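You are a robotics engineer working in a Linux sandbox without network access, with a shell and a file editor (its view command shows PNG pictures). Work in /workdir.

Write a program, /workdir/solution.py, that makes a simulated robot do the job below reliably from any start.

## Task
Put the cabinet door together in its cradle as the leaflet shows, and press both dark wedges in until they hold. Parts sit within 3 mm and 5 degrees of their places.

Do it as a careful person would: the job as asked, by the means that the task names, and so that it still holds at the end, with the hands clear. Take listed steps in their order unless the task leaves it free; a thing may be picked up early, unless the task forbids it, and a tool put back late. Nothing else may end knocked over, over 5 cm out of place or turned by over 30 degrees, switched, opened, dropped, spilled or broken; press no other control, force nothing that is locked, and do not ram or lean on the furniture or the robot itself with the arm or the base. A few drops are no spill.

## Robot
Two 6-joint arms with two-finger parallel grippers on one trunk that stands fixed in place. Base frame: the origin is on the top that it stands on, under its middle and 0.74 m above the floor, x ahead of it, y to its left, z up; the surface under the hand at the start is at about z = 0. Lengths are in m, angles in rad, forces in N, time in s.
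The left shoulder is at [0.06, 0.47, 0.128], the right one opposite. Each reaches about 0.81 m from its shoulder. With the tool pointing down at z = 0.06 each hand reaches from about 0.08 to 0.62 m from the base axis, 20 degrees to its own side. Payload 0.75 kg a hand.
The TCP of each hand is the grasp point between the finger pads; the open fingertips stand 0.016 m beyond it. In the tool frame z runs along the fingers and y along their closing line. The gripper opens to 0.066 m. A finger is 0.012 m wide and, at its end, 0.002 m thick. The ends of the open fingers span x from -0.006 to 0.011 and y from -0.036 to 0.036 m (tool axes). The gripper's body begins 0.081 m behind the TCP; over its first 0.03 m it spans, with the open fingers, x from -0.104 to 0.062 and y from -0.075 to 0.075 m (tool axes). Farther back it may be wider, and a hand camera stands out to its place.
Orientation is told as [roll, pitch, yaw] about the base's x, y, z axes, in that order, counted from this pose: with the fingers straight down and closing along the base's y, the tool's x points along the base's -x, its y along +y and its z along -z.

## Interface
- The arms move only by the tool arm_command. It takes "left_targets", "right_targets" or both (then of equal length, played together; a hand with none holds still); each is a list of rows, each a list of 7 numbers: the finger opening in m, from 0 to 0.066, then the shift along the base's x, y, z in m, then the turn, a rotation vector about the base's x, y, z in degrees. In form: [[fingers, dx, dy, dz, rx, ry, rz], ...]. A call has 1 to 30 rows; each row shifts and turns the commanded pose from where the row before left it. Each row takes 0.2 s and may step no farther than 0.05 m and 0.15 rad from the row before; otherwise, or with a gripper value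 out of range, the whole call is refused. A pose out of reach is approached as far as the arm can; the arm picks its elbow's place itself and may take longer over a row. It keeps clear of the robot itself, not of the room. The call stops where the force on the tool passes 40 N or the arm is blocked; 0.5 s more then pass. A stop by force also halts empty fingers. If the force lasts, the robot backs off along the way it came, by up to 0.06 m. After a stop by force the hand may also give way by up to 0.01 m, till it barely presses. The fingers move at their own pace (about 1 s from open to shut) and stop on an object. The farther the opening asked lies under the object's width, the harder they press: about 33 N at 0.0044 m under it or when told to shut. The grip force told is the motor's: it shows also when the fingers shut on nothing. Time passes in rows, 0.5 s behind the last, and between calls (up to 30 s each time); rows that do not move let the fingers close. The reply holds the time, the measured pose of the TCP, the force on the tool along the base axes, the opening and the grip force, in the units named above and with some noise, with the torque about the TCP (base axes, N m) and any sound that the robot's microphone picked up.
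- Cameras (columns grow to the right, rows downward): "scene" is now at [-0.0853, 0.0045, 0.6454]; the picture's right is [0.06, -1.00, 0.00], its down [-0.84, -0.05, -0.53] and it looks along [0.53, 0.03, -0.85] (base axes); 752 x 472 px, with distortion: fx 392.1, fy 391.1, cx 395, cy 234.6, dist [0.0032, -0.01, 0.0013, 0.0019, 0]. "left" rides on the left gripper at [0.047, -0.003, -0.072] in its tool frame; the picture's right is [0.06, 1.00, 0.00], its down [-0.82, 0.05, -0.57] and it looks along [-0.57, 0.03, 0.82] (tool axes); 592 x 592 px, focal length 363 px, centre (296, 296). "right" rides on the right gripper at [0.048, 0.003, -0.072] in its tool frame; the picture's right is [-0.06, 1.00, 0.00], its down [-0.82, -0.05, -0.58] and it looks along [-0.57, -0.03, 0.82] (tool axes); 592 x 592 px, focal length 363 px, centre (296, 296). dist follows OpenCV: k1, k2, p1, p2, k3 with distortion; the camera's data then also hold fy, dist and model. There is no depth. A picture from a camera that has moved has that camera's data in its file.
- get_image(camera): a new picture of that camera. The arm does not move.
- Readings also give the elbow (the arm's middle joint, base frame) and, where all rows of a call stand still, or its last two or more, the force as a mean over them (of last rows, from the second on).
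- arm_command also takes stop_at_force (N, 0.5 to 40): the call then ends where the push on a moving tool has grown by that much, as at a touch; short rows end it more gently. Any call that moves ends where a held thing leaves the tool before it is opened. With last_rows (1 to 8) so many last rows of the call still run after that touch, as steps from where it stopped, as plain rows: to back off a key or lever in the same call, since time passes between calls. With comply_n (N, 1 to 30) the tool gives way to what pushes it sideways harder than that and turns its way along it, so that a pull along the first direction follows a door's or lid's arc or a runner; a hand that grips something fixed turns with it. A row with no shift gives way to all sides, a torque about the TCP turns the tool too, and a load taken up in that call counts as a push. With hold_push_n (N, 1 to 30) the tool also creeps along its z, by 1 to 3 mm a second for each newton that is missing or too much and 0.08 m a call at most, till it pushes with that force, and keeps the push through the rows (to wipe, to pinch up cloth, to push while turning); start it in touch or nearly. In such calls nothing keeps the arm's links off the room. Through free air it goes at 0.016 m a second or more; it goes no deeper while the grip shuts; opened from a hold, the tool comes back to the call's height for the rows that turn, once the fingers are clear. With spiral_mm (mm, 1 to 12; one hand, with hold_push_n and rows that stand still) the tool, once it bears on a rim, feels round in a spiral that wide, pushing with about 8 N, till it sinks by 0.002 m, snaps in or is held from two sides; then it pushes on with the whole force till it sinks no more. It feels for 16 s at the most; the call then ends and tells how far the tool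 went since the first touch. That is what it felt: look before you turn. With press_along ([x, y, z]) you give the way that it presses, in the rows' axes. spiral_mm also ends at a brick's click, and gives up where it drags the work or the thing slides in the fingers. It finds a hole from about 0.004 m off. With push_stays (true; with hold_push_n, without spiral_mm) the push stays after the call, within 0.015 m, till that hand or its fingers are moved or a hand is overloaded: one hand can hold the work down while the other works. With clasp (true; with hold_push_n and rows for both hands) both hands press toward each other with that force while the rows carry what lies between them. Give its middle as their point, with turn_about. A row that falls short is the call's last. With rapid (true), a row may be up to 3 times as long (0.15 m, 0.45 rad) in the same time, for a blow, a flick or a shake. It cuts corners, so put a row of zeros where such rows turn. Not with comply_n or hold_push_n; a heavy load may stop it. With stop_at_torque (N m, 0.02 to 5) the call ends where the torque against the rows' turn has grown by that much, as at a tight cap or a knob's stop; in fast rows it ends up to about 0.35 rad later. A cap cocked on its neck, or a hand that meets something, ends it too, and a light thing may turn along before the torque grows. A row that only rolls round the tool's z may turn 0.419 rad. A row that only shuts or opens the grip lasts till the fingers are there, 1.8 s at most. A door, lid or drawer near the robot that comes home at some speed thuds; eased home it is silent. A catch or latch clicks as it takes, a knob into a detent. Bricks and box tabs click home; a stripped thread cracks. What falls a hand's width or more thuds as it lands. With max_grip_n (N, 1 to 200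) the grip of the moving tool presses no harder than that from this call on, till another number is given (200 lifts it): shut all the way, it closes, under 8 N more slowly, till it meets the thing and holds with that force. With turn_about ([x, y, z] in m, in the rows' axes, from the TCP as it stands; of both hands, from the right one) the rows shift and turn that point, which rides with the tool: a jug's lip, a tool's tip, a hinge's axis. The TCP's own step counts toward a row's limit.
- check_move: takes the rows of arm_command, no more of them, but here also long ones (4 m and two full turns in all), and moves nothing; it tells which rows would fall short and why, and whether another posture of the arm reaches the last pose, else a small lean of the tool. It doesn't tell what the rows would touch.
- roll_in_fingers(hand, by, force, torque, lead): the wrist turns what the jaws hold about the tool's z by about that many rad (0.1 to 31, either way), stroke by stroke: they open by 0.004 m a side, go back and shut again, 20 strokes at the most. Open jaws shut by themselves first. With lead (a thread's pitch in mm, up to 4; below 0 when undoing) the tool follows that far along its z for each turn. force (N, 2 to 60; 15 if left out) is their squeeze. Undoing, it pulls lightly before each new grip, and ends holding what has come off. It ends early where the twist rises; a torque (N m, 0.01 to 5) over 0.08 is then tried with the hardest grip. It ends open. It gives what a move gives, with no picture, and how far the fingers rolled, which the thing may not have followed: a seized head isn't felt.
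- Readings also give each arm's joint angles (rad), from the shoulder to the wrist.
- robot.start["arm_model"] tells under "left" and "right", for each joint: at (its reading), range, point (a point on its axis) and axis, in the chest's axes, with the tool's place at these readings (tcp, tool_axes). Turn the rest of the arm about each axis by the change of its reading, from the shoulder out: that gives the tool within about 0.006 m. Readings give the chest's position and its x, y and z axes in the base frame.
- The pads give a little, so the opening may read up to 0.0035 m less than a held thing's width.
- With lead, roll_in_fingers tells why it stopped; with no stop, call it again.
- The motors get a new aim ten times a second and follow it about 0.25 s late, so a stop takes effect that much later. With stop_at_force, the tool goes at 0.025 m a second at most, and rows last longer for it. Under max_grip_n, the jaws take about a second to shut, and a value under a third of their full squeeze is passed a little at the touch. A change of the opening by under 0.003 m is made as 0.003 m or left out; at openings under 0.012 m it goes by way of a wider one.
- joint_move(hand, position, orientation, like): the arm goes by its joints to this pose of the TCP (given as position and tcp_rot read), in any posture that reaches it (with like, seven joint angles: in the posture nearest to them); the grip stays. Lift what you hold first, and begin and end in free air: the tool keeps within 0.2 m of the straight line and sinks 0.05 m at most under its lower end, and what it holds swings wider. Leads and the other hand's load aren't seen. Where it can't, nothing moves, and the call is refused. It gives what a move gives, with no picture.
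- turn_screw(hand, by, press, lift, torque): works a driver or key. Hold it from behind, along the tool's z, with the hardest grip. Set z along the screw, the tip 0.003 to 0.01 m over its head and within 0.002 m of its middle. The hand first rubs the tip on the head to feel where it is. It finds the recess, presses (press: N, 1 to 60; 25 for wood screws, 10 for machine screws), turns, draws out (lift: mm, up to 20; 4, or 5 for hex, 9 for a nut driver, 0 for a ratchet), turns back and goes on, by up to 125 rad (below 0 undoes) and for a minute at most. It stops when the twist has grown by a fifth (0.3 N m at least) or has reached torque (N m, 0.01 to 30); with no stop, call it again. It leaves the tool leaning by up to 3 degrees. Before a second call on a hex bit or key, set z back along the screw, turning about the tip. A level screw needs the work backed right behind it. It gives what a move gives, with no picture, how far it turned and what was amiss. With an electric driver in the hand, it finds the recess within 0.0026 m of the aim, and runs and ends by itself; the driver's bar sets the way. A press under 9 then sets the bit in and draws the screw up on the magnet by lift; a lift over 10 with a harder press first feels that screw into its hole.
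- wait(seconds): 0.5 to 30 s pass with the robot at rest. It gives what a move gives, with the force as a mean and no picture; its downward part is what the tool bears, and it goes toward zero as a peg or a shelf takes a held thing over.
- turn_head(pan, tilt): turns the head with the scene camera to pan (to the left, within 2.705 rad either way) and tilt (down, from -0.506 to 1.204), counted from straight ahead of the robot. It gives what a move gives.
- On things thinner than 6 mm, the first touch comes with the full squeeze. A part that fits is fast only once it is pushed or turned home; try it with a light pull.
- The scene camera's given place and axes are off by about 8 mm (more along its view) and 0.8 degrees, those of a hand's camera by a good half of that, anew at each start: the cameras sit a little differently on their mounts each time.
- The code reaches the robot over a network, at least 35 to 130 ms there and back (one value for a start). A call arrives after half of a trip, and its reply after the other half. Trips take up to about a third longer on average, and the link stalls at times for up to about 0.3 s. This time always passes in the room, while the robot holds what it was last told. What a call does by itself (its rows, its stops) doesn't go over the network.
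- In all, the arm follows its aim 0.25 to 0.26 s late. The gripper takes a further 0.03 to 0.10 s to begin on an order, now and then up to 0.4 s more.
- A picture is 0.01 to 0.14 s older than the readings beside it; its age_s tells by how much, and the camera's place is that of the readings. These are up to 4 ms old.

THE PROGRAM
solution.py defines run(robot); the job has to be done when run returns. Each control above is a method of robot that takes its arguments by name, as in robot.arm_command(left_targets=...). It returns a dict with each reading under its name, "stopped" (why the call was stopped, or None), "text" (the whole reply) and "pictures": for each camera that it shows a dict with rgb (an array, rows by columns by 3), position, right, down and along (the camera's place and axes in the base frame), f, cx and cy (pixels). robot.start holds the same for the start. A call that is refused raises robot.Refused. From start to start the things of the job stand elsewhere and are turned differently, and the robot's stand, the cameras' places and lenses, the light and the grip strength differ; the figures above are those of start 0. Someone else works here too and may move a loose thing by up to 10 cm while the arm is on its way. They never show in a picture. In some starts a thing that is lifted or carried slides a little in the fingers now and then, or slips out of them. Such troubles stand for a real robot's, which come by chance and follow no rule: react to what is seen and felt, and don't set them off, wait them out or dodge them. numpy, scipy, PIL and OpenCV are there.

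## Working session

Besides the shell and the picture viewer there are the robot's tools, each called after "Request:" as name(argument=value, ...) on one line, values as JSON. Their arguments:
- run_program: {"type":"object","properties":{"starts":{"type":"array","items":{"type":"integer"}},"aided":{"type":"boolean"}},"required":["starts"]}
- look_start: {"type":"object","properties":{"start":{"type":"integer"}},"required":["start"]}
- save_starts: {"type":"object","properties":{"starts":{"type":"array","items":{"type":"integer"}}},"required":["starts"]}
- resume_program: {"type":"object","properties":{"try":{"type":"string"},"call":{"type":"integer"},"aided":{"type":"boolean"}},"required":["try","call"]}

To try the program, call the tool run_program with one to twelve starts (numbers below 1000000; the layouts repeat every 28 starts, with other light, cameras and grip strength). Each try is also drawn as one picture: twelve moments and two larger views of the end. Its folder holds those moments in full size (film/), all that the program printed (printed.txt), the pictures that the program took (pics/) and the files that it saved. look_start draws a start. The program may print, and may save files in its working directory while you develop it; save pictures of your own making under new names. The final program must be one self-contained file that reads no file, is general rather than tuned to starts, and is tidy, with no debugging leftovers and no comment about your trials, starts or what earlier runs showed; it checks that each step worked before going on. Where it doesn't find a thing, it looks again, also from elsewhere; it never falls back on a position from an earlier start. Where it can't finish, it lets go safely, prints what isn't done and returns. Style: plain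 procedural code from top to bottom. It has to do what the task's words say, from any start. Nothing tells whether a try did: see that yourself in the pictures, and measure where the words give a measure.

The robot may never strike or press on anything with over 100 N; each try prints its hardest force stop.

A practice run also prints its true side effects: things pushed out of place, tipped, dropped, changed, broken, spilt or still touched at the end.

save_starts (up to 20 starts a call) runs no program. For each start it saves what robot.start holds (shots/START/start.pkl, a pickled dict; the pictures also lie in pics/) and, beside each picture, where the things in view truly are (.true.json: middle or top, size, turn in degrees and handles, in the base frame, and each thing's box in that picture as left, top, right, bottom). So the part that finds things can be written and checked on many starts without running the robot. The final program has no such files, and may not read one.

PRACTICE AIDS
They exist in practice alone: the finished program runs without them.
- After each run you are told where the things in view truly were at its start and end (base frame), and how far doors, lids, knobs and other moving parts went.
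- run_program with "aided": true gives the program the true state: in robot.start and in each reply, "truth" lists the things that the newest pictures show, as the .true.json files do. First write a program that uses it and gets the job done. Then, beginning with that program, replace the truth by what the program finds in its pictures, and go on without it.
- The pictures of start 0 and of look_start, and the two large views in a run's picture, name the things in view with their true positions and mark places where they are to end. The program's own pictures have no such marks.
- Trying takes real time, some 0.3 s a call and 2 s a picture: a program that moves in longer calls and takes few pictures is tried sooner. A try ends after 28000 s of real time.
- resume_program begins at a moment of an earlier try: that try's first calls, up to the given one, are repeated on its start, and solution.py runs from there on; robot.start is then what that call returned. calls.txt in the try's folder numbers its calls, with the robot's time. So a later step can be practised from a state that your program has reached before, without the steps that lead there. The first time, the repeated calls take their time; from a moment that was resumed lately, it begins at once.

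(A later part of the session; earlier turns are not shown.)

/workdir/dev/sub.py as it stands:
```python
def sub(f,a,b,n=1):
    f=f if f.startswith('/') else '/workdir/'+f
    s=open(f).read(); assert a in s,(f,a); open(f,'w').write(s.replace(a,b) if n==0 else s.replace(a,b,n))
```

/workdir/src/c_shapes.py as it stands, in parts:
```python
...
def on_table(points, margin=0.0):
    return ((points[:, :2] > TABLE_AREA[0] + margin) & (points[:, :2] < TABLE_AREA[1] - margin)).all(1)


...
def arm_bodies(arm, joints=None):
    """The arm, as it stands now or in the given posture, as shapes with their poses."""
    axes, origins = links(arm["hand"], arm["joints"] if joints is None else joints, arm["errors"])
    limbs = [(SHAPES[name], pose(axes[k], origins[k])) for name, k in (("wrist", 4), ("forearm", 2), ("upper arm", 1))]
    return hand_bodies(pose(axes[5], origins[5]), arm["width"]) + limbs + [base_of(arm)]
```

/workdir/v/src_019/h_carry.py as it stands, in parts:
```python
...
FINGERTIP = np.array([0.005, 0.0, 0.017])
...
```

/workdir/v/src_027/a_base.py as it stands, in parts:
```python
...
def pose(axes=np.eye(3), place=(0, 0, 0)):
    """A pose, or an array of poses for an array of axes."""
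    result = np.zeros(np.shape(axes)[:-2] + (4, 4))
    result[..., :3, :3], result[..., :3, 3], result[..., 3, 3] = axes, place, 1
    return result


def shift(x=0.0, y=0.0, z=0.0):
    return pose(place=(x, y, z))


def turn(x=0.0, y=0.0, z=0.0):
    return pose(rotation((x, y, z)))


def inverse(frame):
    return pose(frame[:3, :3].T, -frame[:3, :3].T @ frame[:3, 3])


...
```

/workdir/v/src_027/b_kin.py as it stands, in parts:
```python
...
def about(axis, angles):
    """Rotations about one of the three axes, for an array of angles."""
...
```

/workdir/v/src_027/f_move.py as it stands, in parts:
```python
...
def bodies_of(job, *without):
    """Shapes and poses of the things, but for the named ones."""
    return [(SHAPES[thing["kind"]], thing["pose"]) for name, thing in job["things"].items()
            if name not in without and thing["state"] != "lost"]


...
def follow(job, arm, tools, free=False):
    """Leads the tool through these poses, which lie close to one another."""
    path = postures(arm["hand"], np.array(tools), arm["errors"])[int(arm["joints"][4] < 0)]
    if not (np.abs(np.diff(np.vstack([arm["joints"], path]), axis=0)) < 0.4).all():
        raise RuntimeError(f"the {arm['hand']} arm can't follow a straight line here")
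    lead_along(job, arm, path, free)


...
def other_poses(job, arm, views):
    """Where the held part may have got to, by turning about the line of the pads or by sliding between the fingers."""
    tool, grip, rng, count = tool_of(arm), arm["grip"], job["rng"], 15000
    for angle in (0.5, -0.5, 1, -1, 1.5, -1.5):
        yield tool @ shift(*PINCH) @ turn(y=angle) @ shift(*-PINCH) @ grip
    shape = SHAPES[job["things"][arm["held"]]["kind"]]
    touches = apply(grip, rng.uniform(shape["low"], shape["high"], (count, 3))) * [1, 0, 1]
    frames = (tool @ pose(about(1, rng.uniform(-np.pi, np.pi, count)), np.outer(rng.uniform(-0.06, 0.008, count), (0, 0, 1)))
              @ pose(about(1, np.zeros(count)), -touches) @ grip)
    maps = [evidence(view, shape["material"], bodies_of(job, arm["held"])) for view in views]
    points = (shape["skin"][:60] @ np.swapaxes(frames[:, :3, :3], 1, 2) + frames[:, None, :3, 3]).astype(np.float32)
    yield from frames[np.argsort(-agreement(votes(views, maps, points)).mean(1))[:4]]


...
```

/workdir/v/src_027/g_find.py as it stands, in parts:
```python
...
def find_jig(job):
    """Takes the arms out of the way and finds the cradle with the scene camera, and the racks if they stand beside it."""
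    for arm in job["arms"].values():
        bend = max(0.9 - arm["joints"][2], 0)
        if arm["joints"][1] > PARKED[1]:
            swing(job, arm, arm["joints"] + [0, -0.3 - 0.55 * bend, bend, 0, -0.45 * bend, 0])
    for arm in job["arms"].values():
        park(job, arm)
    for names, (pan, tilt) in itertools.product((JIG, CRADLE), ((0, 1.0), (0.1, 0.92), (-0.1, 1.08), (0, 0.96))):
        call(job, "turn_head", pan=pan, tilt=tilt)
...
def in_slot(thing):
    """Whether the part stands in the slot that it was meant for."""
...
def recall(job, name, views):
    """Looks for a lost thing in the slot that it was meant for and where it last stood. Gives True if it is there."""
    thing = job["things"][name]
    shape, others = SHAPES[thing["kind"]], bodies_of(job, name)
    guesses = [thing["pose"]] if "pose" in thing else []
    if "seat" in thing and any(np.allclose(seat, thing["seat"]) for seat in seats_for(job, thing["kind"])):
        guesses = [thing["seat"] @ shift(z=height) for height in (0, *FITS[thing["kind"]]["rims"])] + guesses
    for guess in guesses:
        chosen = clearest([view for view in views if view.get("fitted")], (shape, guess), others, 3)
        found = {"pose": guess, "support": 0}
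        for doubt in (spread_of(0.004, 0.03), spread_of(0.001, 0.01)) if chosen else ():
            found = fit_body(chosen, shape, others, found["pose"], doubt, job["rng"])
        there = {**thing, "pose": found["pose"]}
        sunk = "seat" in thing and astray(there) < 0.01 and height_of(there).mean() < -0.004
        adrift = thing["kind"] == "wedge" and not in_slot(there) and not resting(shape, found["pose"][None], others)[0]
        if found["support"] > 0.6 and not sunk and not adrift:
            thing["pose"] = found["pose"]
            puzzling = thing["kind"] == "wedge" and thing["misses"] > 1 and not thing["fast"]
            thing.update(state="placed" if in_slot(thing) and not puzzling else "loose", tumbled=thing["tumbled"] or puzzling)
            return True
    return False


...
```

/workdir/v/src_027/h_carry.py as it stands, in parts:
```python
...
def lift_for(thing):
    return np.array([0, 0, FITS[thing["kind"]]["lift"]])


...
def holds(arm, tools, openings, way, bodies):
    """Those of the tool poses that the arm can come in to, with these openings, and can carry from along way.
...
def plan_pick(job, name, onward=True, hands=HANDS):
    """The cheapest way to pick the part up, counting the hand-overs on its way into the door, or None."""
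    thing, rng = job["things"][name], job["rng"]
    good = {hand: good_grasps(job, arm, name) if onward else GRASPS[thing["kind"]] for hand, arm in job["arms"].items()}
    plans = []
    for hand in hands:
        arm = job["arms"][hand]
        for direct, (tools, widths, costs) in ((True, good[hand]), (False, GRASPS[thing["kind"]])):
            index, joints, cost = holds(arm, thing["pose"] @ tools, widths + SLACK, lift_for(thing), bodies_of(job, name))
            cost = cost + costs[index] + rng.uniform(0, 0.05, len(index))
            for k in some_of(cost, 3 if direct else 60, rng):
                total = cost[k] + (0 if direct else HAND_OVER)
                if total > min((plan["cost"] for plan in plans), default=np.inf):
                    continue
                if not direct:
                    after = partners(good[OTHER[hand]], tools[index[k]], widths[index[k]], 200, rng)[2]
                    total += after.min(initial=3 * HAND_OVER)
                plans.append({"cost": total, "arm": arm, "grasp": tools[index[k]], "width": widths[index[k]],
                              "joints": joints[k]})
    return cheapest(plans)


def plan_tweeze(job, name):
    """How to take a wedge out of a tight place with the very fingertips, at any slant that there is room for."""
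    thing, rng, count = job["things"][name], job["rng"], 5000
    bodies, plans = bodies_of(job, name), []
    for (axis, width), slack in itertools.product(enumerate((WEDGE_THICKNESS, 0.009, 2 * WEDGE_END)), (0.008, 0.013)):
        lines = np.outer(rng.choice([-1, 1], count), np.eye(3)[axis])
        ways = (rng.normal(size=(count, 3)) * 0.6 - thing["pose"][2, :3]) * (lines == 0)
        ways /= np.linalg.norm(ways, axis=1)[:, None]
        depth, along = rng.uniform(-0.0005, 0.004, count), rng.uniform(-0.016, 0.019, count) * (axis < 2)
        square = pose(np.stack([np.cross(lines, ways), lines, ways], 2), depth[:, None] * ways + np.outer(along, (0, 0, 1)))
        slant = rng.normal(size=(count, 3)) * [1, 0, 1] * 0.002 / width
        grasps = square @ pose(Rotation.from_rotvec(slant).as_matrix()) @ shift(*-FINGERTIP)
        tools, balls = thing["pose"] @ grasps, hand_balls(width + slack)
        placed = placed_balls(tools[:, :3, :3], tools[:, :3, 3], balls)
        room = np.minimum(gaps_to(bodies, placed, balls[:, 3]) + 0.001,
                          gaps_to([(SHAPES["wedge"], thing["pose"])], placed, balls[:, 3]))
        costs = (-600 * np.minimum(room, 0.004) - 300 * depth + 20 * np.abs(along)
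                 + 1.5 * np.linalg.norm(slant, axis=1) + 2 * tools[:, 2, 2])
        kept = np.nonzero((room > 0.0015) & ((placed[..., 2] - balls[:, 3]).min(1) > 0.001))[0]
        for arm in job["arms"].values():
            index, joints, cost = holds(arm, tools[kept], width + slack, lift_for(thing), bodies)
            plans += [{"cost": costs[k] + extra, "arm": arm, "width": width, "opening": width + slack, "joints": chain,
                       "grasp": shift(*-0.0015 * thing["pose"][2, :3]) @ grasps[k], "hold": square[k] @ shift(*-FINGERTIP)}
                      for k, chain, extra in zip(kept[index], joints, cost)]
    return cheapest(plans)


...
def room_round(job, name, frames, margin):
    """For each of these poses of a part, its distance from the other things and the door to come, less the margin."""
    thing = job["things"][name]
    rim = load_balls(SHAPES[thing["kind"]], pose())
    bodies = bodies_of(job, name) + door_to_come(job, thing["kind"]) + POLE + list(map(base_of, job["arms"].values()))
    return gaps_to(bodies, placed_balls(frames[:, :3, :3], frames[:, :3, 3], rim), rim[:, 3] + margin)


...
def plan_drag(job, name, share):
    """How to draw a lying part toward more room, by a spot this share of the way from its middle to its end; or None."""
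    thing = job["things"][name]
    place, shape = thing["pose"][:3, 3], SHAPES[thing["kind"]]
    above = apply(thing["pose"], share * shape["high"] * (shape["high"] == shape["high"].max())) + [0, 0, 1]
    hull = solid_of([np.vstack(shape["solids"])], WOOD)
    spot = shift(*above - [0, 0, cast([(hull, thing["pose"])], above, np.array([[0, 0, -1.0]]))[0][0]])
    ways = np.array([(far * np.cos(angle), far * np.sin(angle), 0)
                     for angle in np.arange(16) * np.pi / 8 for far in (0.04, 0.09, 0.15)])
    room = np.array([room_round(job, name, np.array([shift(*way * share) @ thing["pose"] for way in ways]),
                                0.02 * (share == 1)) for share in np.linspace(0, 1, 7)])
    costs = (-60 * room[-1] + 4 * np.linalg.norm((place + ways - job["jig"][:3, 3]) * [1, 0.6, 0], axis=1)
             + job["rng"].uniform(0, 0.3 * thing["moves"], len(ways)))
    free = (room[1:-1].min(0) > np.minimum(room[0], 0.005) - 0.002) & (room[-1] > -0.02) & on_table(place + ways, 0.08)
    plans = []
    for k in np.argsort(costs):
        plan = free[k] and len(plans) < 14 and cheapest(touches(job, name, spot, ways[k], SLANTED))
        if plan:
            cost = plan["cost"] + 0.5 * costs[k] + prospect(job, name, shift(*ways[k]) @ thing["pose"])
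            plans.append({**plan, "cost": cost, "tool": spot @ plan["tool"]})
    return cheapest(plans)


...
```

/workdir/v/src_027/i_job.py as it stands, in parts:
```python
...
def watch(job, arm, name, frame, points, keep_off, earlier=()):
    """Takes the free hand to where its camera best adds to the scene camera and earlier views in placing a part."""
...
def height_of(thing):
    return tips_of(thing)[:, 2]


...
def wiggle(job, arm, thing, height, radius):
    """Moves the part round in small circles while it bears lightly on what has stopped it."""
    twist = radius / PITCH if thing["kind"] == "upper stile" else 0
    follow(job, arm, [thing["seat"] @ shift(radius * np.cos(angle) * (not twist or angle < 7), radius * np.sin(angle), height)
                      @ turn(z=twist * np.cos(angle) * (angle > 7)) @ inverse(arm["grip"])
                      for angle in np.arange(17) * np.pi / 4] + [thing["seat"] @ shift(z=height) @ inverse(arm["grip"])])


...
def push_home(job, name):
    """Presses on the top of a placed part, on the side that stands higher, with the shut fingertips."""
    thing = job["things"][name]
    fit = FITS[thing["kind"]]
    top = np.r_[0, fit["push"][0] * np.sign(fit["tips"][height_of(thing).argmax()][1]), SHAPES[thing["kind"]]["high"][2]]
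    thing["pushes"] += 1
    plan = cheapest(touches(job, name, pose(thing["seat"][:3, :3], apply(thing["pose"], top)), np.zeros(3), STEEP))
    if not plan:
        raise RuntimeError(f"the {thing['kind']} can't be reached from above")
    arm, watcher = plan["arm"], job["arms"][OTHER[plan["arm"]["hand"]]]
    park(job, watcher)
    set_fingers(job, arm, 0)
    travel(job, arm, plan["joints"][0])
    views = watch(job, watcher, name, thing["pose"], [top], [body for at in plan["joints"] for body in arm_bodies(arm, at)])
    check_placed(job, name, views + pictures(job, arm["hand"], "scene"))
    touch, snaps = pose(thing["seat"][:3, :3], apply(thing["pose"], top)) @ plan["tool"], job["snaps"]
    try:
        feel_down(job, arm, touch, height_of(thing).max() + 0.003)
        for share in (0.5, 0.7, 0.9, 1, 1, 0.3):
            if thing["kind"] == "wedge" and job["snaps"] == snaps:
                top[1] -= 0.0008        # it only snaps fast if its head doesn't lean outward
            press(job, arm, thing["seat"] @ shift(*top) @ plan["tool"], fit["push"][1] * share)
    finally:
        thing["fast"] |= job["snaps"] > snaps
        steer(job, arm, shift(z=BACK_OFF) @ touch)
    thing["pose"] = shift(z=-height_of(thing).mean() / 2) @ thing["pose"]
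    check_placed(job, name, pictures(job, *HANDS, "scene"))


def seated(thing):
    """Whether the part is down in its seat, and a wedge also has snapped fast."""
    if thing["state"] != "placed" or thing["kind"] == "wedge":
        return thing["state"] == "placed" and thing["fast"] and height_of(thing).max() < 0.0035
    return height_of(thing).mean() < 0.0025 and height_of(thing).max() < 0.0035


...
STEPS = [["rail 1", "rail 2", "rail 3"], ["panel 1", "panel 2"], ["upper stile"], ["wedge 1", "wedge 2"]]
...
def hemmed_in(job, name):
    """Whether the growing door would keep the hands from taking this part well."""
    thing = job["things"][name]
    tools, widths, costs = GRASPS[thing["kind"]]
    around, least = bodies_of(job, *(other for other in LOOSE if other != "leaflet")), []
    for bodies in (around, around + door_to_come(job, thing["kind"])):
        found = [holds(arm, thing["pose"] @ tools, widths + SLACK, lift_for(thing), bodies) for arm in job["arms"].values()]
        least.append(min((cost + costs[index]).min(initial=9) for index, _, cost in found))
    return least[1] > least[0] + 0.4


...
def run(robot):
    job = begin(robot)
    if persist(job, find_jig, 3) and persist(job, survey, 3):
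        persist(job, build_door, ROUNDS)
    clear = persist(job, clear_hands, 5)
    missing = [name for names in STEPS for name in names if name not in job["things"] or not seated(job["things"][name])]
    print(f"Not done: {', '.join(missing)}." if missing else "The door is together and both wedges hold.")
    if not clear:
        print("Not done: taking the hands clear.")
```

```bash
cd /workdir; awk 'length>120{print FILENAME":"FNR": "length}' src/*.py; cat src/a_base.py | sed -n 45,200p; cat src/d_see.py
```

```text
src/d_see.py:296: 121
src/d_see.py:297: 124
src/d_see.py:304: 126
src/d_see.py:360: 161
src/f_move.py:369: 125
src/g_find.py:63: 122
src/g_find.py:150: 126
src/h_carry.py:107: 122
src/h_carry.py:130: 124
src/h_carry.py:143: 123
src/h_carry.py:471: 121
src/i_job.py:69: 126
src/i_job.py:71: 121
src/i_job.py:197: 121
src/i_job.py:206: 124
src/i_job.py:252: 124
src/i_job.py:411: 121
    return pose(frame[:3, :3].T, -frame[:3, :3].T @ frame[:3, 3])


def apply(frame, points):
    return np.asarray(points) @ frame[:3, :3].T + frame[:3, 3]


def nudged(frame, change):
    """The frame shifted by change[:3] and turned about its origin by change[3:]."""
    return pose(rotation(change[3:]) @ frame[:3, :3], frame[:3, 3] + change[:3])


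def difference(goal, frame):
    """The change that nudges frame onto goal."""
    spin = Rotation.from_matrix(goal[:3, :3] @ frame[:3, :3].T).as_rotvec()
    return np.r_[goal[:3, 3] - frame[:3, 3], spin]


def length(vector):
    return float(np.linalg.norm(vector))


def unit(vector):
    return np.asarray(vector, float) / length(vector)


def spread_of(place, angle):
    """Covariance of a pose that is known to so many metres and radians."""
    return np.diag(np.r_[np.ones(3) * place, np.ones(3) * angle] ** 2)


def carried_to(origin, point):
    """Maps a small change of a body, told at origin, to the same change told at point."""
    result = np.eye(6)
    result[:3, 3:] = np.cross(np.eye(3), point - origin).T
    return result


# ---------------------------------------------------------------- pictures

def cast(bodies, eye, rays):
    """Depth, material, surface normal and body number of what each ray meets first."""
    depth = np.where(rays[:, 2] < -1e-6, -eye[2] / np.minimum(rays[:, 2], -1e-6), 9.0)
    material = np.where((depth < 5) & on_table(eye + rays * depth[:, None]), TABLE, UNKNOWN)
    normal = np.tile([0.0, 0.0, 1.0], (len(rays), 1))
    owner = np.full(len(rays), -1)
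    for number, (shape, frame) in enumerate(bodies):
        start, ways = (eye - frame[:3, 3]) @ frame[:3, :3], rays @ frame[:3, :3] + 1e-12
        one, two = (shape["low"] - start) / ways, (shape["high"] - start) / ways
        near, far = np.minimum(one, two).max(1), np.maximum(one, two).min(1)
        met = np.nonzero((near <= far) & (far > 0) & (near < depth))[0]
        if not len(met):
            continue
        planes = shape["planes"]
        slope = (ways[met] @ planes[..., :3].reshape(-1, 3).T).reshape(len(met), *planes.shape[:2])
        slope[np.abs(slope) < 1e-12] = 1e-12
        cuts = -(planes[..., :3] @ start + planes[..., 3]) / slope
        entries = np.where(slope < 0, cuts, -9)
        face, entry = entries.argmax(2), entries.max(2)
        entry[(entry > np.where(slope > 0, cuts, 9).min(2)) | (entry <= 0)] = 99
        solid = entry.argmin(1)
        rows = np.nonzero(entry.min(1) < depth[met])[0]
        met, solid = met[rows], solid[rows]
        depth[met], material[met], owner[met] = entry[rows, solid], shape["material"], number
        normal[met] = planes[solid, face[rows, solid], :3] @ frame[:3, :3].T
        for dot in shape["dots"]:
            material[met[np.linalg.norm(start + ways[met] * depth[met, None] - dot, axis=1) < 0.0038]] = WHITE
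    return depth, material, normal, owner


def view_of(picture):
    """A picture without lens distortion, with its camera's told pose."""
    rgb, focus = picture["rgb"], picture["f"]
    centre = np.array([picture["cx"], picture["cy"]]) - 0.5
    if picture.get("dist") is not None:
        lens = np.array([[focus, 0, centre[0]], [0, picture.get("fy", focus), centre[1]], [0, 0, 1]])
        ideal = np.array([[focus, 0, centre[0]], [0, focus, centre[1]], [0, 0, 1]])
        maps = cv2.initUndistortRectifyMap(lens, np.array(picture["dist"], float), None, ideal,
                                           rgb.shape[1::-1], cv2.CV_32FC1)
        rgb = cv2.remap(rgb, *maps, cv2.INTER_CUBIC, borderMode=cv2.BORDER_REPLICATE)
    u, _, v = np.linalg.svd(np.array([picture["right"], picture["down"], picture["along"]]).T)
    return {"image": cv2.GaussianBlur(rgb.astype(np.float32), (0, 0), 0.6), "focus": focus, "centre": centre,
            "size": np.array(rgb.shape[1::-1]), "pose": pose(u @ v, picture["position"]), "robot": []}


def project(view, points):
    seen = (points - view["pose"][:3, 3]) @ view["pose"][:3, :3]
    return seen[..., :2] / np.maximum(seen[..., 2:], 1e-4) * view["focus"] + view["centre"], seen[..., 2]


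def rays_of(view, pixels):
    return np.c_[(pixels - view["centre"]) / view["focus"], np.ones(len(pixels))] @ view["pose"][:3, :3].T


def look_through(view, bodies, pixels):
    return cast(bodies + view["robot"], view["pose"][:3, 3], rays_of(view, pixels))


def in_frame(view, pixels, depth):
    return (depth > 0.02) & ((pixels > 3) & (pixels < view["size"] - 4)).all(-1)


def colours_at(view, pixels):
    column, row = np.clip(np.round(pixels).astype(int), 0, view["size"] - 1).T
    return view["image"][row, column]


def table_colour(view, bodies):
    """Logarithm of the bare table's colour in this view, or None if too little of it shows."""
    pixels = np.mgrid[8:view["size"][0]:16, 8:view["size"][1]:16].reshape(2, -1).T.astype(float)
    colours = np.log(colours_at(view, pixels[look_through(view, bodies, pixels)[1] == TABLE]) + 4)
    if len(colours) < 80:
        return None
    warmth, light = colours[:, 0] - colours[:, 2], colours.mean(1)
    alike = (np.abs(warmth - warmth[:, None]) < 0.07) & (np.abs(light - light[:, None]) < 0.15)
    return np.median(colours[alike[alike.sum(1).argmax()]], 0)


# Per material: least and most warmth and redness against the table's colour, and its brightness.
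LOOKS = np.array([[-9, 9, -9, 9, 0.5], [-0.3, 0.11, -9, 9, 0.62], [0.06, 0.36, -9, 9, 0.42],
                  [0.37, 9, -9, 0.145, 0.85], [0.6, 9, 0.17, 9, 0.55], [0.45, 9, 0.125, 0.23, 0.3],
                  [0.05, 0.45, -9, 9, 1.1], [0.07, 0.36, -9, 9, 1.1], [-9, 9, -9, 9, 0.15]])


def off_colour(view, colours, material):
    """How far these colours lie outside the material's range; not above zero if within it."""
    tint = np.log(colours + 4) - view["table"]
    warmth = tint[..., 0] - tint[..., 2]
    redness = tint[..., 0] - tint[..., 1] - 0.33 * warmth
    looks = np.moveaxis(LOOKS[material], -1, 0)
    glare = np.where(colours[..., 0] > 247, 0.3, 0.0)
    return np.maximum(np.maximum(looks[0] - warmth - glare, warmth - looks[1]),
                      np.maximum(looks[2] - redness - glare, redness - looks[3]))


# ---------------------------------------------------------------- fitting edges

def edge_samples(view, bodies, numbers, gap):
    """Points about gap pixels apart on those edges of the numbered bodies that should show."""
    points = np.vstack([apply(bodies[n][1], bodies[n][0]["points"]) for n in numbers])
    ways = np.vstack([bodies[n][0]["ways"] @ bodies[n][1][:3, :3].T for n in numbers])
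    pixels, depth = project(view, points)
    along = (project(view, points + 1e-4 * ways)[0] - pixels) / 1e-4
    scale = np.linalg.norm(along, axis=1)
    kept = np.nonzero(in_frame(view, pixels, depth) & (scale * depth > 0.15 * view["focus"])
                      & (np.arange(len(points)) * 0.618034 % 1 < scale * 0.002 / gap))[0]
    kept = kept[look_through(view, bodies, pixels[kept])[0] > depth[kept] - 4e-4]
    across = along[kept, ::-1] * [1, -1] / scale[kept, None]
    far, sides, normal, _ = look_through(view, bodies, np.vstack([pixels[kept] - 1.3 * across,
                                                                  pixels[kept] + 1.3 * across]))
    far, sides, normal = far.reshape(2, -1), sides.reshape(2, -1), normal.reshape(2, -1, 3)
    light = np.log(LOOKS[sides, 4] * (0.62 + 0.38 * np.maximum(normal[..., 2], -0.5)))
    flat = ((sides[0] == sides[1]) & ((normal[0] * normal[1]).sum(1) > 0.98)
            & (np.abs(far[0] - far[1]) < 0.003 + 0.01 * depth[kept]))
    shows = ~flat & ~((sides == ROBOT) & (far < depth[kept] + 0.003)).any(0)
    step = np.where((sides != UNKNOWN).all(0), light[1] - light[0], 0)
    return {"points": points[kept][shows], "pixels": pixels[kept][shows], "depth": depth[kept][shows],
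            "across": across[shows], "sides": sides[:, shows], "step": step[shows]}


def edge_slopes(view, samples, centre):
    """Pixels that each sample moves across its edge as the body is nudged about centre."""
    ray = (samples["pixels"] - view["centre"]) / view["focus"]
    pull = np.c_[samples["across"], -(samples["across"] * ray).sum(1)] * view["focus"] / samples["depth"][:, None]
    pull = pull @ view["pose"][:3, :3].T
    return np.c_[pull, np.cross(samples["points"] - centre, pull)]


def edges_near(view, samples, reach):
    """Offsets and worths of the likeliest picture edges within reach pixels of each sample."""
    steps = np.arange(-2 * reach - 5, 2 * reach + 6) * 0.5
    line = samples["pixels"][:, None] + steps[:, None] * samples["across"][:, None]
    colours = 0
    for aside in (-1.5, 0, 1.5):
        spots = (line + aside * (samples["across"][:, ::-1] * [-1, 1])[:, None]).astype(np.float32)
        colours = colours + cv2.remap(view["image"], spots[..., 0], spots[..., 1], cv2.INTER_LINEAR,
                                      borderMode=cv2.BORDER_REPLICATE) / 3
    light = colours.mean(2)
    change = colours[:, 6:-2] - colours[:, 2:-6]
    contrast = np.sqrt((change ** 2).mean(2))
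    strength = contrast / (np.maximum(light[:, :-8], light[:, 8:]) * 0.7 + 45)
    worth = strength / (strength + 0.08) * np.clip(strength / 0.04 - 0.5, 0, 1)
    for side, part in zip(samples["sides"], (np.s_[:, :-8], np.s_[:, 8:])):
        wrong = off_colour(view, colours[part], side[:, None]) - 2 / (light[part] + 3)
        worth *= np.clip(1 - wrong / 0.15, 0.05, 1)
    shaded = (samples["sides"][0] == samples["sides"][1]) | (samples["sides"] == WHITE).any(0)
    reverse = (np.abs(samples["step"]) > 0.25)[:, None] & (change.mean(2) * samples["step"][:, None] < 0)
    worth *= np.where(reverse, np.where(shaded, 0.3, 0.7)[:, None], 1)
    before, here, after = contrast[:, :-2], contrast[:, 1:-1], contrast[:, 2:]
    worth = worth[:, 1:-1] * ((here >= before) & (here > after))
    offsets = steps[5:-5] + 0.25 * np.clip((before - after) / np.minimum(before - 2 * here + after, -1e-6), -1, 1)
    best = np.argsort(-worth, axis=1)[:, :3 + reach // 10]
    return np.take_along_axis(offsets, best, 1), np.take_along_axis(worth, best, 1)


def best_change(slopes, offsets, worth, root, reach, rng):
    """Anneals toward the change, among those that root allows, that puts most samples on edges."""
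    moves = (slopes @ root).astype(np.float32)
    steps = np.arange(-2 * reach, 2 * reach + 1, dtype=np.float32) * 0.5
    gaps = (steps[None, None] - offsets.T[..., None].astype(np.float32)) ** 2
    rows = np.arange(len(moves)) * len(steps)
    tries = np.vstack([np.zeros(6), rng.normal(size=(1500, 6)) * rng.uniform(0.5, 1.3, (1500, 1))])
    stiffness = moves.T @ moves / len(moves)
    width = max(np.sqrt(np.trace(stiffness)) / 3, 1.0)
    while True:
        table = (np.exp(gaps * np.float32(-0.5 / width ** 2)) * worth.T[..., None]).max(0).ravel()
        scatter = np.linalg.cholesky(np.linalg.inv(stiffness / (0.6 * width) ** 2 + 4 * np.eye(6)))
        for _ in range(2):
            cells = np.clip((tries.astype(np.float32) @ moves.T * 2 + 2 * reach + 0.5).astype(int), 0, 4 * reach)
            best = tries[np.argsort(0.002 * (tries ** 2).sum(1) - table[cells + rows].mean(1))[:40]]
            tries = np.vstack([best, np.repeat(best, 12, 0)
                               + rng.normal(size=(480, 6)) @ scatter.T * rng.uniform(0.2, 1, (480, 1))])
        if width <= 1:
            return root @ best[0]
        width = max(width * 0.65, 1.0)


def align(gather, start, doubt, rng):
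    """Fits a pose to picture edges. gather(pose, gap) lists (view, samples, slopes) for that pose.

    Gives the pose, the weight of what was seen, and the share of the outline that was found.
    """
    frame, root, prior = start, np.linalg.cholesky(doubt), np.linalg.inv(doubt)
    unseen = {"pose": start, "weight": np.zeros((6, 6)), "support": 0.0, "worth": 0.0, "count": 0}
    for share, width in ((1, 0), (0.35, 0), (0, 2.5), (0, 1.4), (0, 1)):
        seen = [item for item in gather(frame, 8 if share else 3) if len(item[2])]
        if sum(len(item[2]) for item in seen) < 8:
            return unseen
        slopes = np.vstack([item[2] for item in seen])
        blur = np.sqrt(((slopes @ root * share) ** 2).sum(1).mean())
        if share and blur < 1.2:
            continue
        reach = int(min(90, 3 * blur + 5))
        offsets, worth = map(np.vstack, zip(*(edges_near(view, samples, reach) for view, samples, _ in seen)))
        if share:
            frame = nudged(frame, best_change(slopes, offsets, worth, root * share, reach, rng))
            continue
        nearest = (worth * np.exp(-0.5 * (offsets / width) ** 2)).argmax(1)[:, None]
        offsets, worth = np.take_along_axis(offsets, nearest, 1)[:, 0], np.take_along_axis(worth, nearest, 1)[:, 0]
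        change = np.zeros(6)
        for _ in range(4):
            trust = worth / (1 + ((offsets - slopes @ change) / (0.5 * width)) ** 2) ** 2
            weight = slopes.T @ (slopes * trust[:, None])
            change = np.linalg.solve(weight + prior, slopes.T @ (trust * offsets) - prior @ difference(frame, start))
        frame = nudged(frame, change)
    worth = worth * (np.abs(offsets - slopes @ change) < 1.2)
    sides = np.hstack([item[1]["sides"] for item in seen])
    outline = (sides[0] != sides[1]) & (sides != UNKNOWN).all(0)
    return {"pose": frame, "weight": weight, "worth": float(worth.mean()), "count": int(outline.sum()),
            "support": float((worth[outline] > 0.2).sum() / (outline.sum() + 3))}


def fit_camera(view, fixed, others, start, doubt, rng):
    """Fits the view's pose to the fixed bodies."""
    def gather(frame, gap):
        moved = {**view, "pose": frame}
        samples = edge_samples(moved, fixed + others, range(len(fixed)), gap)
        return [(moved, samples, -edge_slopes(moved, samples, frame[:3, 3]))]
    return align(gather, start, doubt, rng)


def fit_body(views, shape, others, start, doubt, rng):
    """Fits one body's pose to several views."""
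    def gather(frame, gap):
        each = [edge_samples(view, [(shape, frame)] + others, [0], gap) for view in views]
        return [(view, samples, edge_slopes(view, samples, frame[:3, 3])) for view, samples in zip(views, each)]
    return align(gather, start, doubt, rng)


def sharpness(view, body, others):
    """The weight with which this view would fix the body's pose, going by the edges that should show."""
    samples = edge_samples(view, [body] + others, [0], 3)
    slopes, sides = edge_slopes(view, samples, body[1][:3, 3]), samples["sides"]
    worth = np.where(sides[0] == sides[1], np.clip(np.abs(samples["step"]), 0.03, 0.4), 0.7)
    return slopes.T @ (slopes * np.where((sides == UNKNOWN).any(0), 0.15, worth)[:, None])


def showing(view, points, others):
    """Which of the points lie in the picture and are not hidden."""
    pixels, depth = project(view, points)
    shown = in_frame(view, pixels, depth)
    shown[shown] = look_through(view, others, pixels[shown])[0] > depth[shown] - 0.002
    return shown


def clearest(views, body, others, count):
    """The views that show the body best, from directions that differ."""
    ways = np.array([view["pose"][:3, 3] - body[1][:3, 3] for view in views])
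    far = np.linalg.norm(ways, axis=1)
    points = apply(body[1], body[0]["skin"][:40])
    worth = np.array([showing(view, points, others).mean() for view in views]) ** 2 / far ** 0.5
    ways = ways / far[:, None]
    chosen = []
    while len(chosen) < count and worth.max() > 0:
        chosen.append(views[worth.argmax()])
        worth = worth * np.minimum(np.linalg.norm(ways - ways[worth.argmax()], axis=1) / 0.6, 1)
    return chosen


# ---------------------------------------------------------------- finding loose things

def silhouette(view, bodies):
    mask = np.zeros(view["size"][::-1], np.uint8)
    for shape, frame in bodies:
        for solid in shape["solids"]:
            pixels, depth = project(view, apply(frame, solid))
            if depth.max() > 0.01 and depth.min() > -0.01:
                corners = cv2.convexHull(np.clip(pixels, -20000, 20000).round().astype(np.int32))
                cv2.fillConvexPoly(mask, corners, 1)
    return cv2.dilate(mask, np.ones((3, 3), np.uint8)) > 0


def in_recess(view, bodies, mask):
    """Those of the masked pixels that look into a slot or groove, where wood is as dark as a wedge."""
    eye, rays = view["pose"][:3, 3], rays_of(view, np.argwhere(mask)[:, ::-1])
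    fronts = eye + rays * (cast(bodies, eye, rays)[0][:, None] - 0.0015)
    sunk = np.zeros(mask.shape, np.uint8)
    for shape, frame in bodies:
        local = apply(inverse(frame), fronts)
        sunk[mask] |= ((local > shape["low"]) & (local < shape["high"])).all(1)
    return cv2.dilate(sunk, np.ones((5, 5), np.uint8)) > 0


def evidence(view, material, known):
    """Per pixel: 1 for the material where nothing known explains it, -2 where it can't be, else about 0."""
    image = view["image"]
    bare = off_colour(view, image, TABLE) <= 0
    match = off_colour(view, image, material) <= 0
    light = np.log(image + 4).mean(2) - view["table"].mean()
    if material in (GREY, PAPER):
        match &= (light > 0.1) == (material == PAPER)
    coarse = np.mgrid[2:view["size"][0]:4, 2:view["size"][1]:4].T
    eye, rays = view["pose"][:3, 3], rays_of(view, coarse.reshape(-1, 2))
    ground = on_table(eye - rays * eye[2] / np.minimum(rays[:, 2:], -1e-6), np.array([0.09, 0.04]) * (material == BROWN))
    ground = cv2.resize(np.uint8(ground).reshape(coarse.shape[:2]), image.shape[1::-1], interpolation=cv2.INTER_NEAREST) > 0
    alike = (RED, BROWN, PAPER) if material in (RED, BROWN) else (material, PAPER)
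    same = [body for body in known if body[0]["material"] in alike]
    result = np.where(bare, -2.0, 0.3 if material in (GREY, PAPER) else -0.5).astype(np.float32)
    result[silhouette(view, known)] = 0
    result[match] = ((ground | (material == PAPER)) & ~silhouette(view, same))[match]
    if material == BROWN:
        patches = cv2.morphologyEx(np.uint8((result == 1) & (light > -1.8) & (light < 0.05)), cv2.MORPH_OPEN, np.ones((3, 3)))
        result[match & (cv2.dilate(patches, np.ones((3, 3))) == 0)] = 0
        result[in_recess(view, [body for body in known if body[0]["material"] == WOOD], result == 1)] = 0
    result[silhouette(view, view["robot"])] = 0
    result[[0, -1]] = result[:, [0, -1]] = 0
    return result


def votes(views, maps, points):
    """Each view's evidence for these points."""
    result = []
    for view, found in zip(views, maps):
        seen = (points - view["pose"][:3, 3].astype(np.float32)) @ view["pose"][:3, :3].astype(np.float32)
        pixels = seen[..., :2] * (view["focus"] / np.maximum(seen[..., 2:], 1e-3)) + (view["centre"] + 0.5)
        pixels = np.clip(pixels, 0, view["size"] - 1).astype(np.int32)
        result.append(found[pixels[..., 1], pixels[..., 0]])
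    return np.array(result)


def agreement(ballots):
    return ballots.sum(0) / ((ballots != 0).sum(0) + 0.15 * len(ballots))


def resting(shape, frames, known):
    """Which of these poses of a small thing lie on the table or on a known body, and not inside one."""
    points = shape["points"][::4] @ np.swapaxes(frames[:, :3, :3], 1, 2) + frames[:, None, :3, 3]
    lowest = points[..., 2].min(1)
    result = (np.minimum(gaps_to(known, points, 0.0), lowest) < 0.004) & (lowest > -0.004)
    for body, frame in known:
        local = apply(inverse(frame), frames[:, :3, 3])
        result &= ~((local > body["low"]) & (local < body["high"])).all(1) | (body["material"] == PAPER)
    return result & on_table(frames[:, :3, 3], 0.03)


def likely_poses(views, shape, known, upright, count, rng):
    """Different poses in which the shape fills the unexplained patches of its colour."""
    maps = [evidence(view, shape["material"], known) for view in views]
    seeds = []
    for view, found in zip(views, maps):
        pixels = np.argwhere(found == 1)[:, ::-1]
        rays = rays_of(view, pixels[rng.permutation(len(pixels))[:2000]])
        rays = rays[rays[:, 2] < -0.1]
        heights = rng.uniform(0.003, 0.03, len(rays)) * rng.choice([1, 1, 1, 3, 8], len(rays))
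        seeds.append(view["pose"][:3, 3] + rays * ((heights - view["pose"][2, 3]) / rays[:, 2])[:, None])
    seeds = np.vstack(seeds).astype(np.float32)
    seeds = seeds[on_table(seeds)]
    seeds = seeds[agreement(votes(views, maps, seeds)) > 0.5]
    if not len(seeds):
        return []
    size = shape["high"] - shape["low"]
    corners = np.vstack(shape["solids"])
    rests = [np.eye(3)] if upright else [rotation((0, np.pi / 2, 0)), rotation((np.pi / 2, 0, 0)), np.eye(3)]
    rests = np.array([rest for rest in rests if upright or np.abs(rest[2] @ size) < 0.15])
    total = 4000
    leans = (rng.random((total, 1)) < 0.4) & (not upright)
    axes = (Rotation.from_rotvec(rng.normal(size=(total, 3)) * [0.2, 0.2, 0] * leans).as_matrix()
            @ about(2, rng.uniform(-1, 1, total) * (1.2 if shape["material"] == PAPER else np.pi / (1 + upright))) @ rests[rng.integers(len(rests), size=total)])
    places = seeds[rng.integers(len(seeds), size=total)] - np.einsum(
        "nij,nj->ni", axes, shape["skin"][rng.integers(len(shape["skin"]), size=total)] * 0.6)
    places[:, 2] *= (rng.random(total) < 0.4) & (not upright)
    family = np.arange(total)
    rounds = 16
    for step, keep, samples in zip(np.geomspace(1, 0.08, rounds), np.geomspace(100, 16, rounds).astype(int),
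                                   np.geomspace(30, 120, rounds).astype(int)):
        places[:, 2] = np.maximum(places[:, 2], -(axes[:, 2] @ corners.T).min(1))
        points = np.vstack([shape["skin"][:samples], shape["halo"][:samples]])
        ballots = votes(views, maps, (points @ np.swapaxes(axes, 1, 2) + places[:, None]).astype(np.float32))
        score = agreement(ballots[..., :samples]).mean(1) + 0.4 * (ballots[..., samples:].min(0) < 0).mean(1)
        score -= ~(resting(shape, pose(axes, places), known) if shape["material"] == BROWN else on_table(places))
        order = np.argsort(-score)
        chosen = []
        for index in order[np.sort(np.unique(family[order], return_index=True)[1])]:
            alike = np.abs(np.einsum("nij,ij->nj", axes[chosen], axes[index])).min(1, initial=1) > 0.96
            if not (alike & (np.linalg.norm(places[chosen] - places[index], axis=1) < 0.1 * size.max())).any():
                chosen.append(index)
            if len(chosen) == keep:
                break
        best = [(pose(axes[index], places[index]), score[index]) for index in chosen[:count]]
        family = np.repeat(np.arange(len(chosen)), 20)
        axes, places = axes[chosen][family], places[chosen][family]
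        change = rng.normal(size=(len(family), 6)) * step * (rng.random((len(family), 6)) < 0.45)
        change[::20] = 0
        slide = np.einsum("nij,nj->ni", axes, change[:, :3] * (0.15 * size + 0.008))
        spin = np.einsum("nij,nj->ni", axes, change[:, 3:] * 0.03 / (np.sqrt(size @ size - size ** 2) + 0.04))
        level = (rng.random(len(family)) < 0.4) | upright
        slide[level, 2] = spin[level, :2] = 0
        axes, places = Rotation.from_rotvec(spin).as_matrix() @ axes, places + slide
    return best


def own_spread(frame, place, angle):
    """Like spread_of, with the doubts given along the frame's own axes."""
    axes = np.kron(np.eye(2), frame[:3, :3])
    return axes @ spread_of(place, angle) @ axes.T


def find(views, shape, known, rng, upright=False):
    """The best fit of the shape to the things in these views that are not yet known, or None."""
    size = shape["high"] - shape["low"]
    lever = np.sqrt(size @ size - size ** 2)
    best = None
    for frame, score in likely_poses(views, shape, known, upright, 6, rng):
        chosen = clearest(views, (shape, frame), known, 4)
        if score < 0.2 or (best and best["support"] > 0.55 and score < best["score"] - 0.15) or not chosen:
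            continue
        for share in (1, 0.5):
            doubt = own_spread(frame, share * (0.004 + 0.03 * size), share * 0.012 / (lever + 0.02))
            found = fit_body(chosen, shape, known, frame, doubt, rng)
            frame = found["pose"]
        if shape["material"] == BROWN and not resting(shape, frame[None], known)[0]:
            found["support"] /= 2
        found.update(score=score, merit=found["support"] + found["worth"] + score)
        if not best or found["merit"] > best["merit"]:
            best = found
    return best
```

```bash
cd /workdir; export OMP_NUM_THREADS=1 OPENBLAS_NUM_THREADS=1; python3 - <<'E'
exec(open('/workdir/dev/sub.py').read())
F='src/d_see.py'
sub(F,'''    ground = on_table(eye - rays * eye[2] / np.minimum(rays[:, 2:], -1e-6), np.array([0.09, 0.04]) * (material == BROWN))
    ground = cv2.resize(np.uint8(ground).reshape(coarse.shape[:2]), image.shape[1::-1], interpolation=cv2.INTER_NEAREST) > 0
''','''    margin = np.array([0.09, 0.04]) * (material == BROWN)
    ground = on_table(eye - rays * eye[2] / np.minimum(rays[:, 2:], -1e-6), margin).reshape(coarse.shape[:2])
    ground = cv2.resize(np.uint8(ground), image.shape[1::-1], interpolation=cv2.INTER_NEAREST) > 0
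''')
sub(F,'''        patches = cv2.morphologyEx(np.uint8((result == 1) & (light > -1.8) & (light < 0.05)), cv2.MORPH_OPEN, np.ones((3, 3)))
''','''        dark = (result == 1) & (light > -1.8) & (light < 0.05)
        patches = cv2.morphologyEx(np.uint8(dark), cv2.MORPH_OPEN, np.ones((3, 3)))
''')
sub(F,'''    axes = (Rotation.from_rotvec(rng.normal(size=(total, 3)) * [0.2, 0.2, 0] * leans).as_matrix()
            @ about(2, rng.uniform(-1, 1, total) * (1.2 if shape["material"] == PAPER else np.pi / (1 + upright))) @ rests[rng.integers(len(rests), size=total)])
''','''    swivel = 1.2 if shape["material"] == PAPER else np.pi / (1 + upright)
    axes = (Rotation.from_rotvec(rng.normal(size=(total, 3)) * [0.2, 0.2, 0] * leans).as_matrix()
            @ about(2, rng.uniform(-1, 1, total) * swivel) @ rests[rng.integers(len(rests), size=total)])
''')
F='src/f_move.py'
sub(F,'''    frames = (tool @ pose(about(1, rng.uniform(-np.pi, np.pi, count)), np.outer(rng.uniform(-0.06, 0.008, count), (0, 0, 1)))
              @ pose(about(1, np.zeros(count)), -touches) @ grip)
''','''    angles, depths = rng.uniform(-np.pi, np.pi, count), rng.uniform(-0.06, 0.008, count)
    frames = (tool @ pose(about(1, angles), np.outer(depths, (0, 0, 1)))
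              @ pose(about(1, np.zeros(count)), -touches) @ grip)
''')
F='src/g_find.py'
sub(F,'"""Takes the arms out of the way and finds the cradle with the scene camera, and the racks if they stand beside it."""','"""Takes the arms aside and finds the cradle with the scene camera, and the racks if they stand beside it."""')
sub(F,'''            thing.update(state="placed" if in_slot(thing) and not puzzling else "loose", tumbled=thing["tumbled"] or puzzling)
''','''            thing["state"] = "placed" if in_slot(thing) and not puzzling else "loose"
            thing["tumbled"] |= puzzling
''')
F='src/h_carry.py'
sub(F,'''    plans = []
    for hand in hands:
        arm = job["arms"][hand]
''','''    bodies, plans = bodies_of(job, name), []
    for hand in hands:
        arm = job["arms"][hand]
''')
sub(F,'holds(arm, thing["pose"] @ tools, widths + SLACK, lift_for(thing), bodies_of(job, name))','holds(arm, thing["pose"] @ tools, widths + SLACK, lift_for(thing), bodies)')
sub(F,'''        square = pose(np.stack([np.cross(lines, ways), lines, ways], 2), depth[:, None] * ways + np.outer(along, (0, 0, 1)))
''','''        square = pose(np.stack([np.cross(lines, ways), lines, ways], 2),
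                      depth[:, None] * ways + np.outer(along, (0, 0, 1)))
''')
sub(F,'''            plans += [{"cost": costs[k] + extra, "arm": arm, "width": width, "opening": width + slack, "joints": chain,
                       "grasp": shift(*-0.0015 * thing["pose"][2, :3]) @ grasps[k], "hold": square[k] @ shift(*-FINGERTIP)}
''','''            plans += [{"cost": costs[k] + extra, "arm": arm, "width": width, "opening": width + slack,
                       "grasp": shift(*-0.0015 * thing["pose"][2, :3]) @ grasps[k], "joints": chain,
                       "hold": square[k] @ shift(*-FINGERTIP)}
''')
sub(F,'"""How to draw a lying part toward more room, by a spot this share of the way from its middle to its end; or None."""','"""How to draw a lying part toward more room, by a spot this share of the way to its end; or None."""')
sub(F,'''    room = np.array([room_round(job, name, np.array([shift(*way * share) @ thing["pose"] for way in ways]),
                                0.02 * (share == 1)) for share in np.linspace(0, 1, 7)])
''','''    room = np.array([room_round(job, name, np.array([shift(*way * stage) @ thing["pose"] for way in ways]),
                                0.02 * (stage == 1)) for stage in np.linspace(0, 1, 7)])
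''')
F='src/i_job.py'
sub(F,'''    follow(job, arm, [thing["seat"] @ shift(radius * np.cos(angle) * (not twist or angle < 7), radius * np.sin(angle), height)
                      @ turn(z=twist * np.cos(angle) * (angle > 7)) @ inverse(arm["grip"])
                      for angle in np.arange(17) * np.pi / 4] + [thing["seat"] @ shift(z=height) @ inverse(arm["grip"])])
''','''    circles = [shift(radius * np.cos(angle) * (not twist or angle < 7), radius * np.sin(angle), height)
               @ turn(z=twist * np.cos(angle) * (angle > 7)) for angle in np.arange(17) * np.pi / 4]
    follow(job, arm, thing["seat"] @ np.array([*circles, shift(z=height)]) @ inverse(arm["grip"]))
''')
sub(F,'''    top = np.r_[0, fit["push"][0] * np.sign(fit["tips"][height_of(thing).argmax()][1]), SHAPES[thing["kind"]]["high"][2]]
''','''    side = np.sign(fit["tips"][height_of(thing).argmax()][1])
    top = np.r_[0, fit["push"][0] * side, SHAPES[thing["kind"]]["high"][2]]
''')
sub(F,'''    views = watch(job, watcher, name, thing["pose"], [top], [body for at in plan["joints"] for body in arm_bodies(arm, at)])
''','''    swept = [body for at in plan["joints"] for body in arm_bodies(arm, at)]
    views = watch(job, watcher, name, thing["pose"], [top], swept)
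''')
sub(F,'''        found = [holds(arm, thing["pose"] @ tools, widths + SLACK, lift_for(thing), bodies) for arm in job["arms"].values()]
''','''        found = [holds(arm, thing["pose"] @ tools, widths + SLACK, lift_for(thing), bodies)
                 for arm in job["arms"].values()]
''')
sub(F,'''    missing = [name for names in STEPS for name in names if name not in job["things"] or not seated(job["things"][name])]
''','''    missing = [name for name in sum(STEPS, []) if name not in job["things"] or not seated(job["things"][name])]
''')
E
awk 'length>120{print FILENAME":"FNR": "length}' src/*.py; cat dev/fk.sh; time dev/fk.sh "0 10 5" "22 24 14"
```

```text
#!/bin/bash
# fk.sh "a b c" "d e f"
cd /workdir; export OMP_NUM_THREADS=1 OPENBLAS_NUM_THREADS=1
(timeout 570 python dev/fake.py $1 > v/f1.txt 2>&1 &  timeout 570 python dev/fake.py $2 > v/f2.txt 2>&1; wait); cat v/f1.txt v/f2.txt | sed -E 's/\| cpu ([0-9]+).*/|\1/; s/ 14 pen-?0.00//; s/ -?0\.[0-9][0-9] ([0-9.]+)\]/ \1]/g' | cut -c1-330 | tail -n 45
0 [0.315 0.03 ] L(0.1) [end 0.1] L(0.5) [mid 0.1] L(1.9) <14 R> [end 0.0] R(0.5) [pan 0.2] v14 R(1.7) <12 L> [pan 0.0] v8 L(0.0) [upp 0.0] R(0.3) [wed 0.0] v6 L(1.0) [wed 0.0] v4 R(0.3) [wed 0.0] v6 |39
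10 [0.215 0.03 ] 14 pen-0.13 R(0.0) {down upper stile [ 0.38 -0.2   0.02]} L(0.1) <16 R> [end 0.0] L(0.5) <11 R> [mid 0.0] L(0.5) <15 R> [end 0.5] R(0.4) [pan 0.1] v6 R(1.7) <13 L> [pan 0.0] v6 R(0.0) [upp 0.0] R(0.3) [wed 0.0] v6 L(0.9) [wed 0.0] v4 R(0.3) [wed 0.0] v6 |51
5 [0.315 0.03 ] L(2.0) [end 0.1] L(0.6) [mid 0.1] L(1.8) <20 R> [end 0.0] R(0.5) [pan 0.2] v14 R(1.7) <13 L> [pan 0.0] v4 R(0.0) [upp 0.0] R(0.3) [wed 0.0] v6 L(1.0) [wed 0.0] v4 R(0.3) [wed 0.0] v6 |38
22 [ 0.315 -0.071] L(0.1) [end 0.3] L(1.0) <29 R> [end 0.0] L(0.5) [mid 0.1] R(0.2) [pan 0.1] v10 R(2.1) <14 L> [pan 0.4] v12 R(0.0) [upp 0.0] R(0.3) [wed 0.0] v4 R(0.4) [wed 0.0] v4 |40
24 [ 0.265 -0.07 ] 13 pen-0.00 L(0.1) [end 0.4] L(0.5) <11 R> [end 0.0] R(0.5) [mid 0.1] R(0.2) [pan 0.0] v10 R(1.5) [pan 1.2] v20 R(0.0) [upp 0.0] R(0.4) [wed 0.0] v6 R(0.4) [wed 0.0] v4 |41
14 [ 0.315 -0.07 ] L(0.5) [end 0.1] L(1.0) [mid 0.1] R(0.8) [end 0.1] R(0.2) [pan 0.1] v10 R(2.1) <15 L> [pan 0.4] v12 R(0.0) [upp 0.0] R(0.3) [wed 0.0] v6 R(0.4) [wed 0.0] v4 |38
real	2m9.431s
user	4m2.749s
sys	0m4.524s
```

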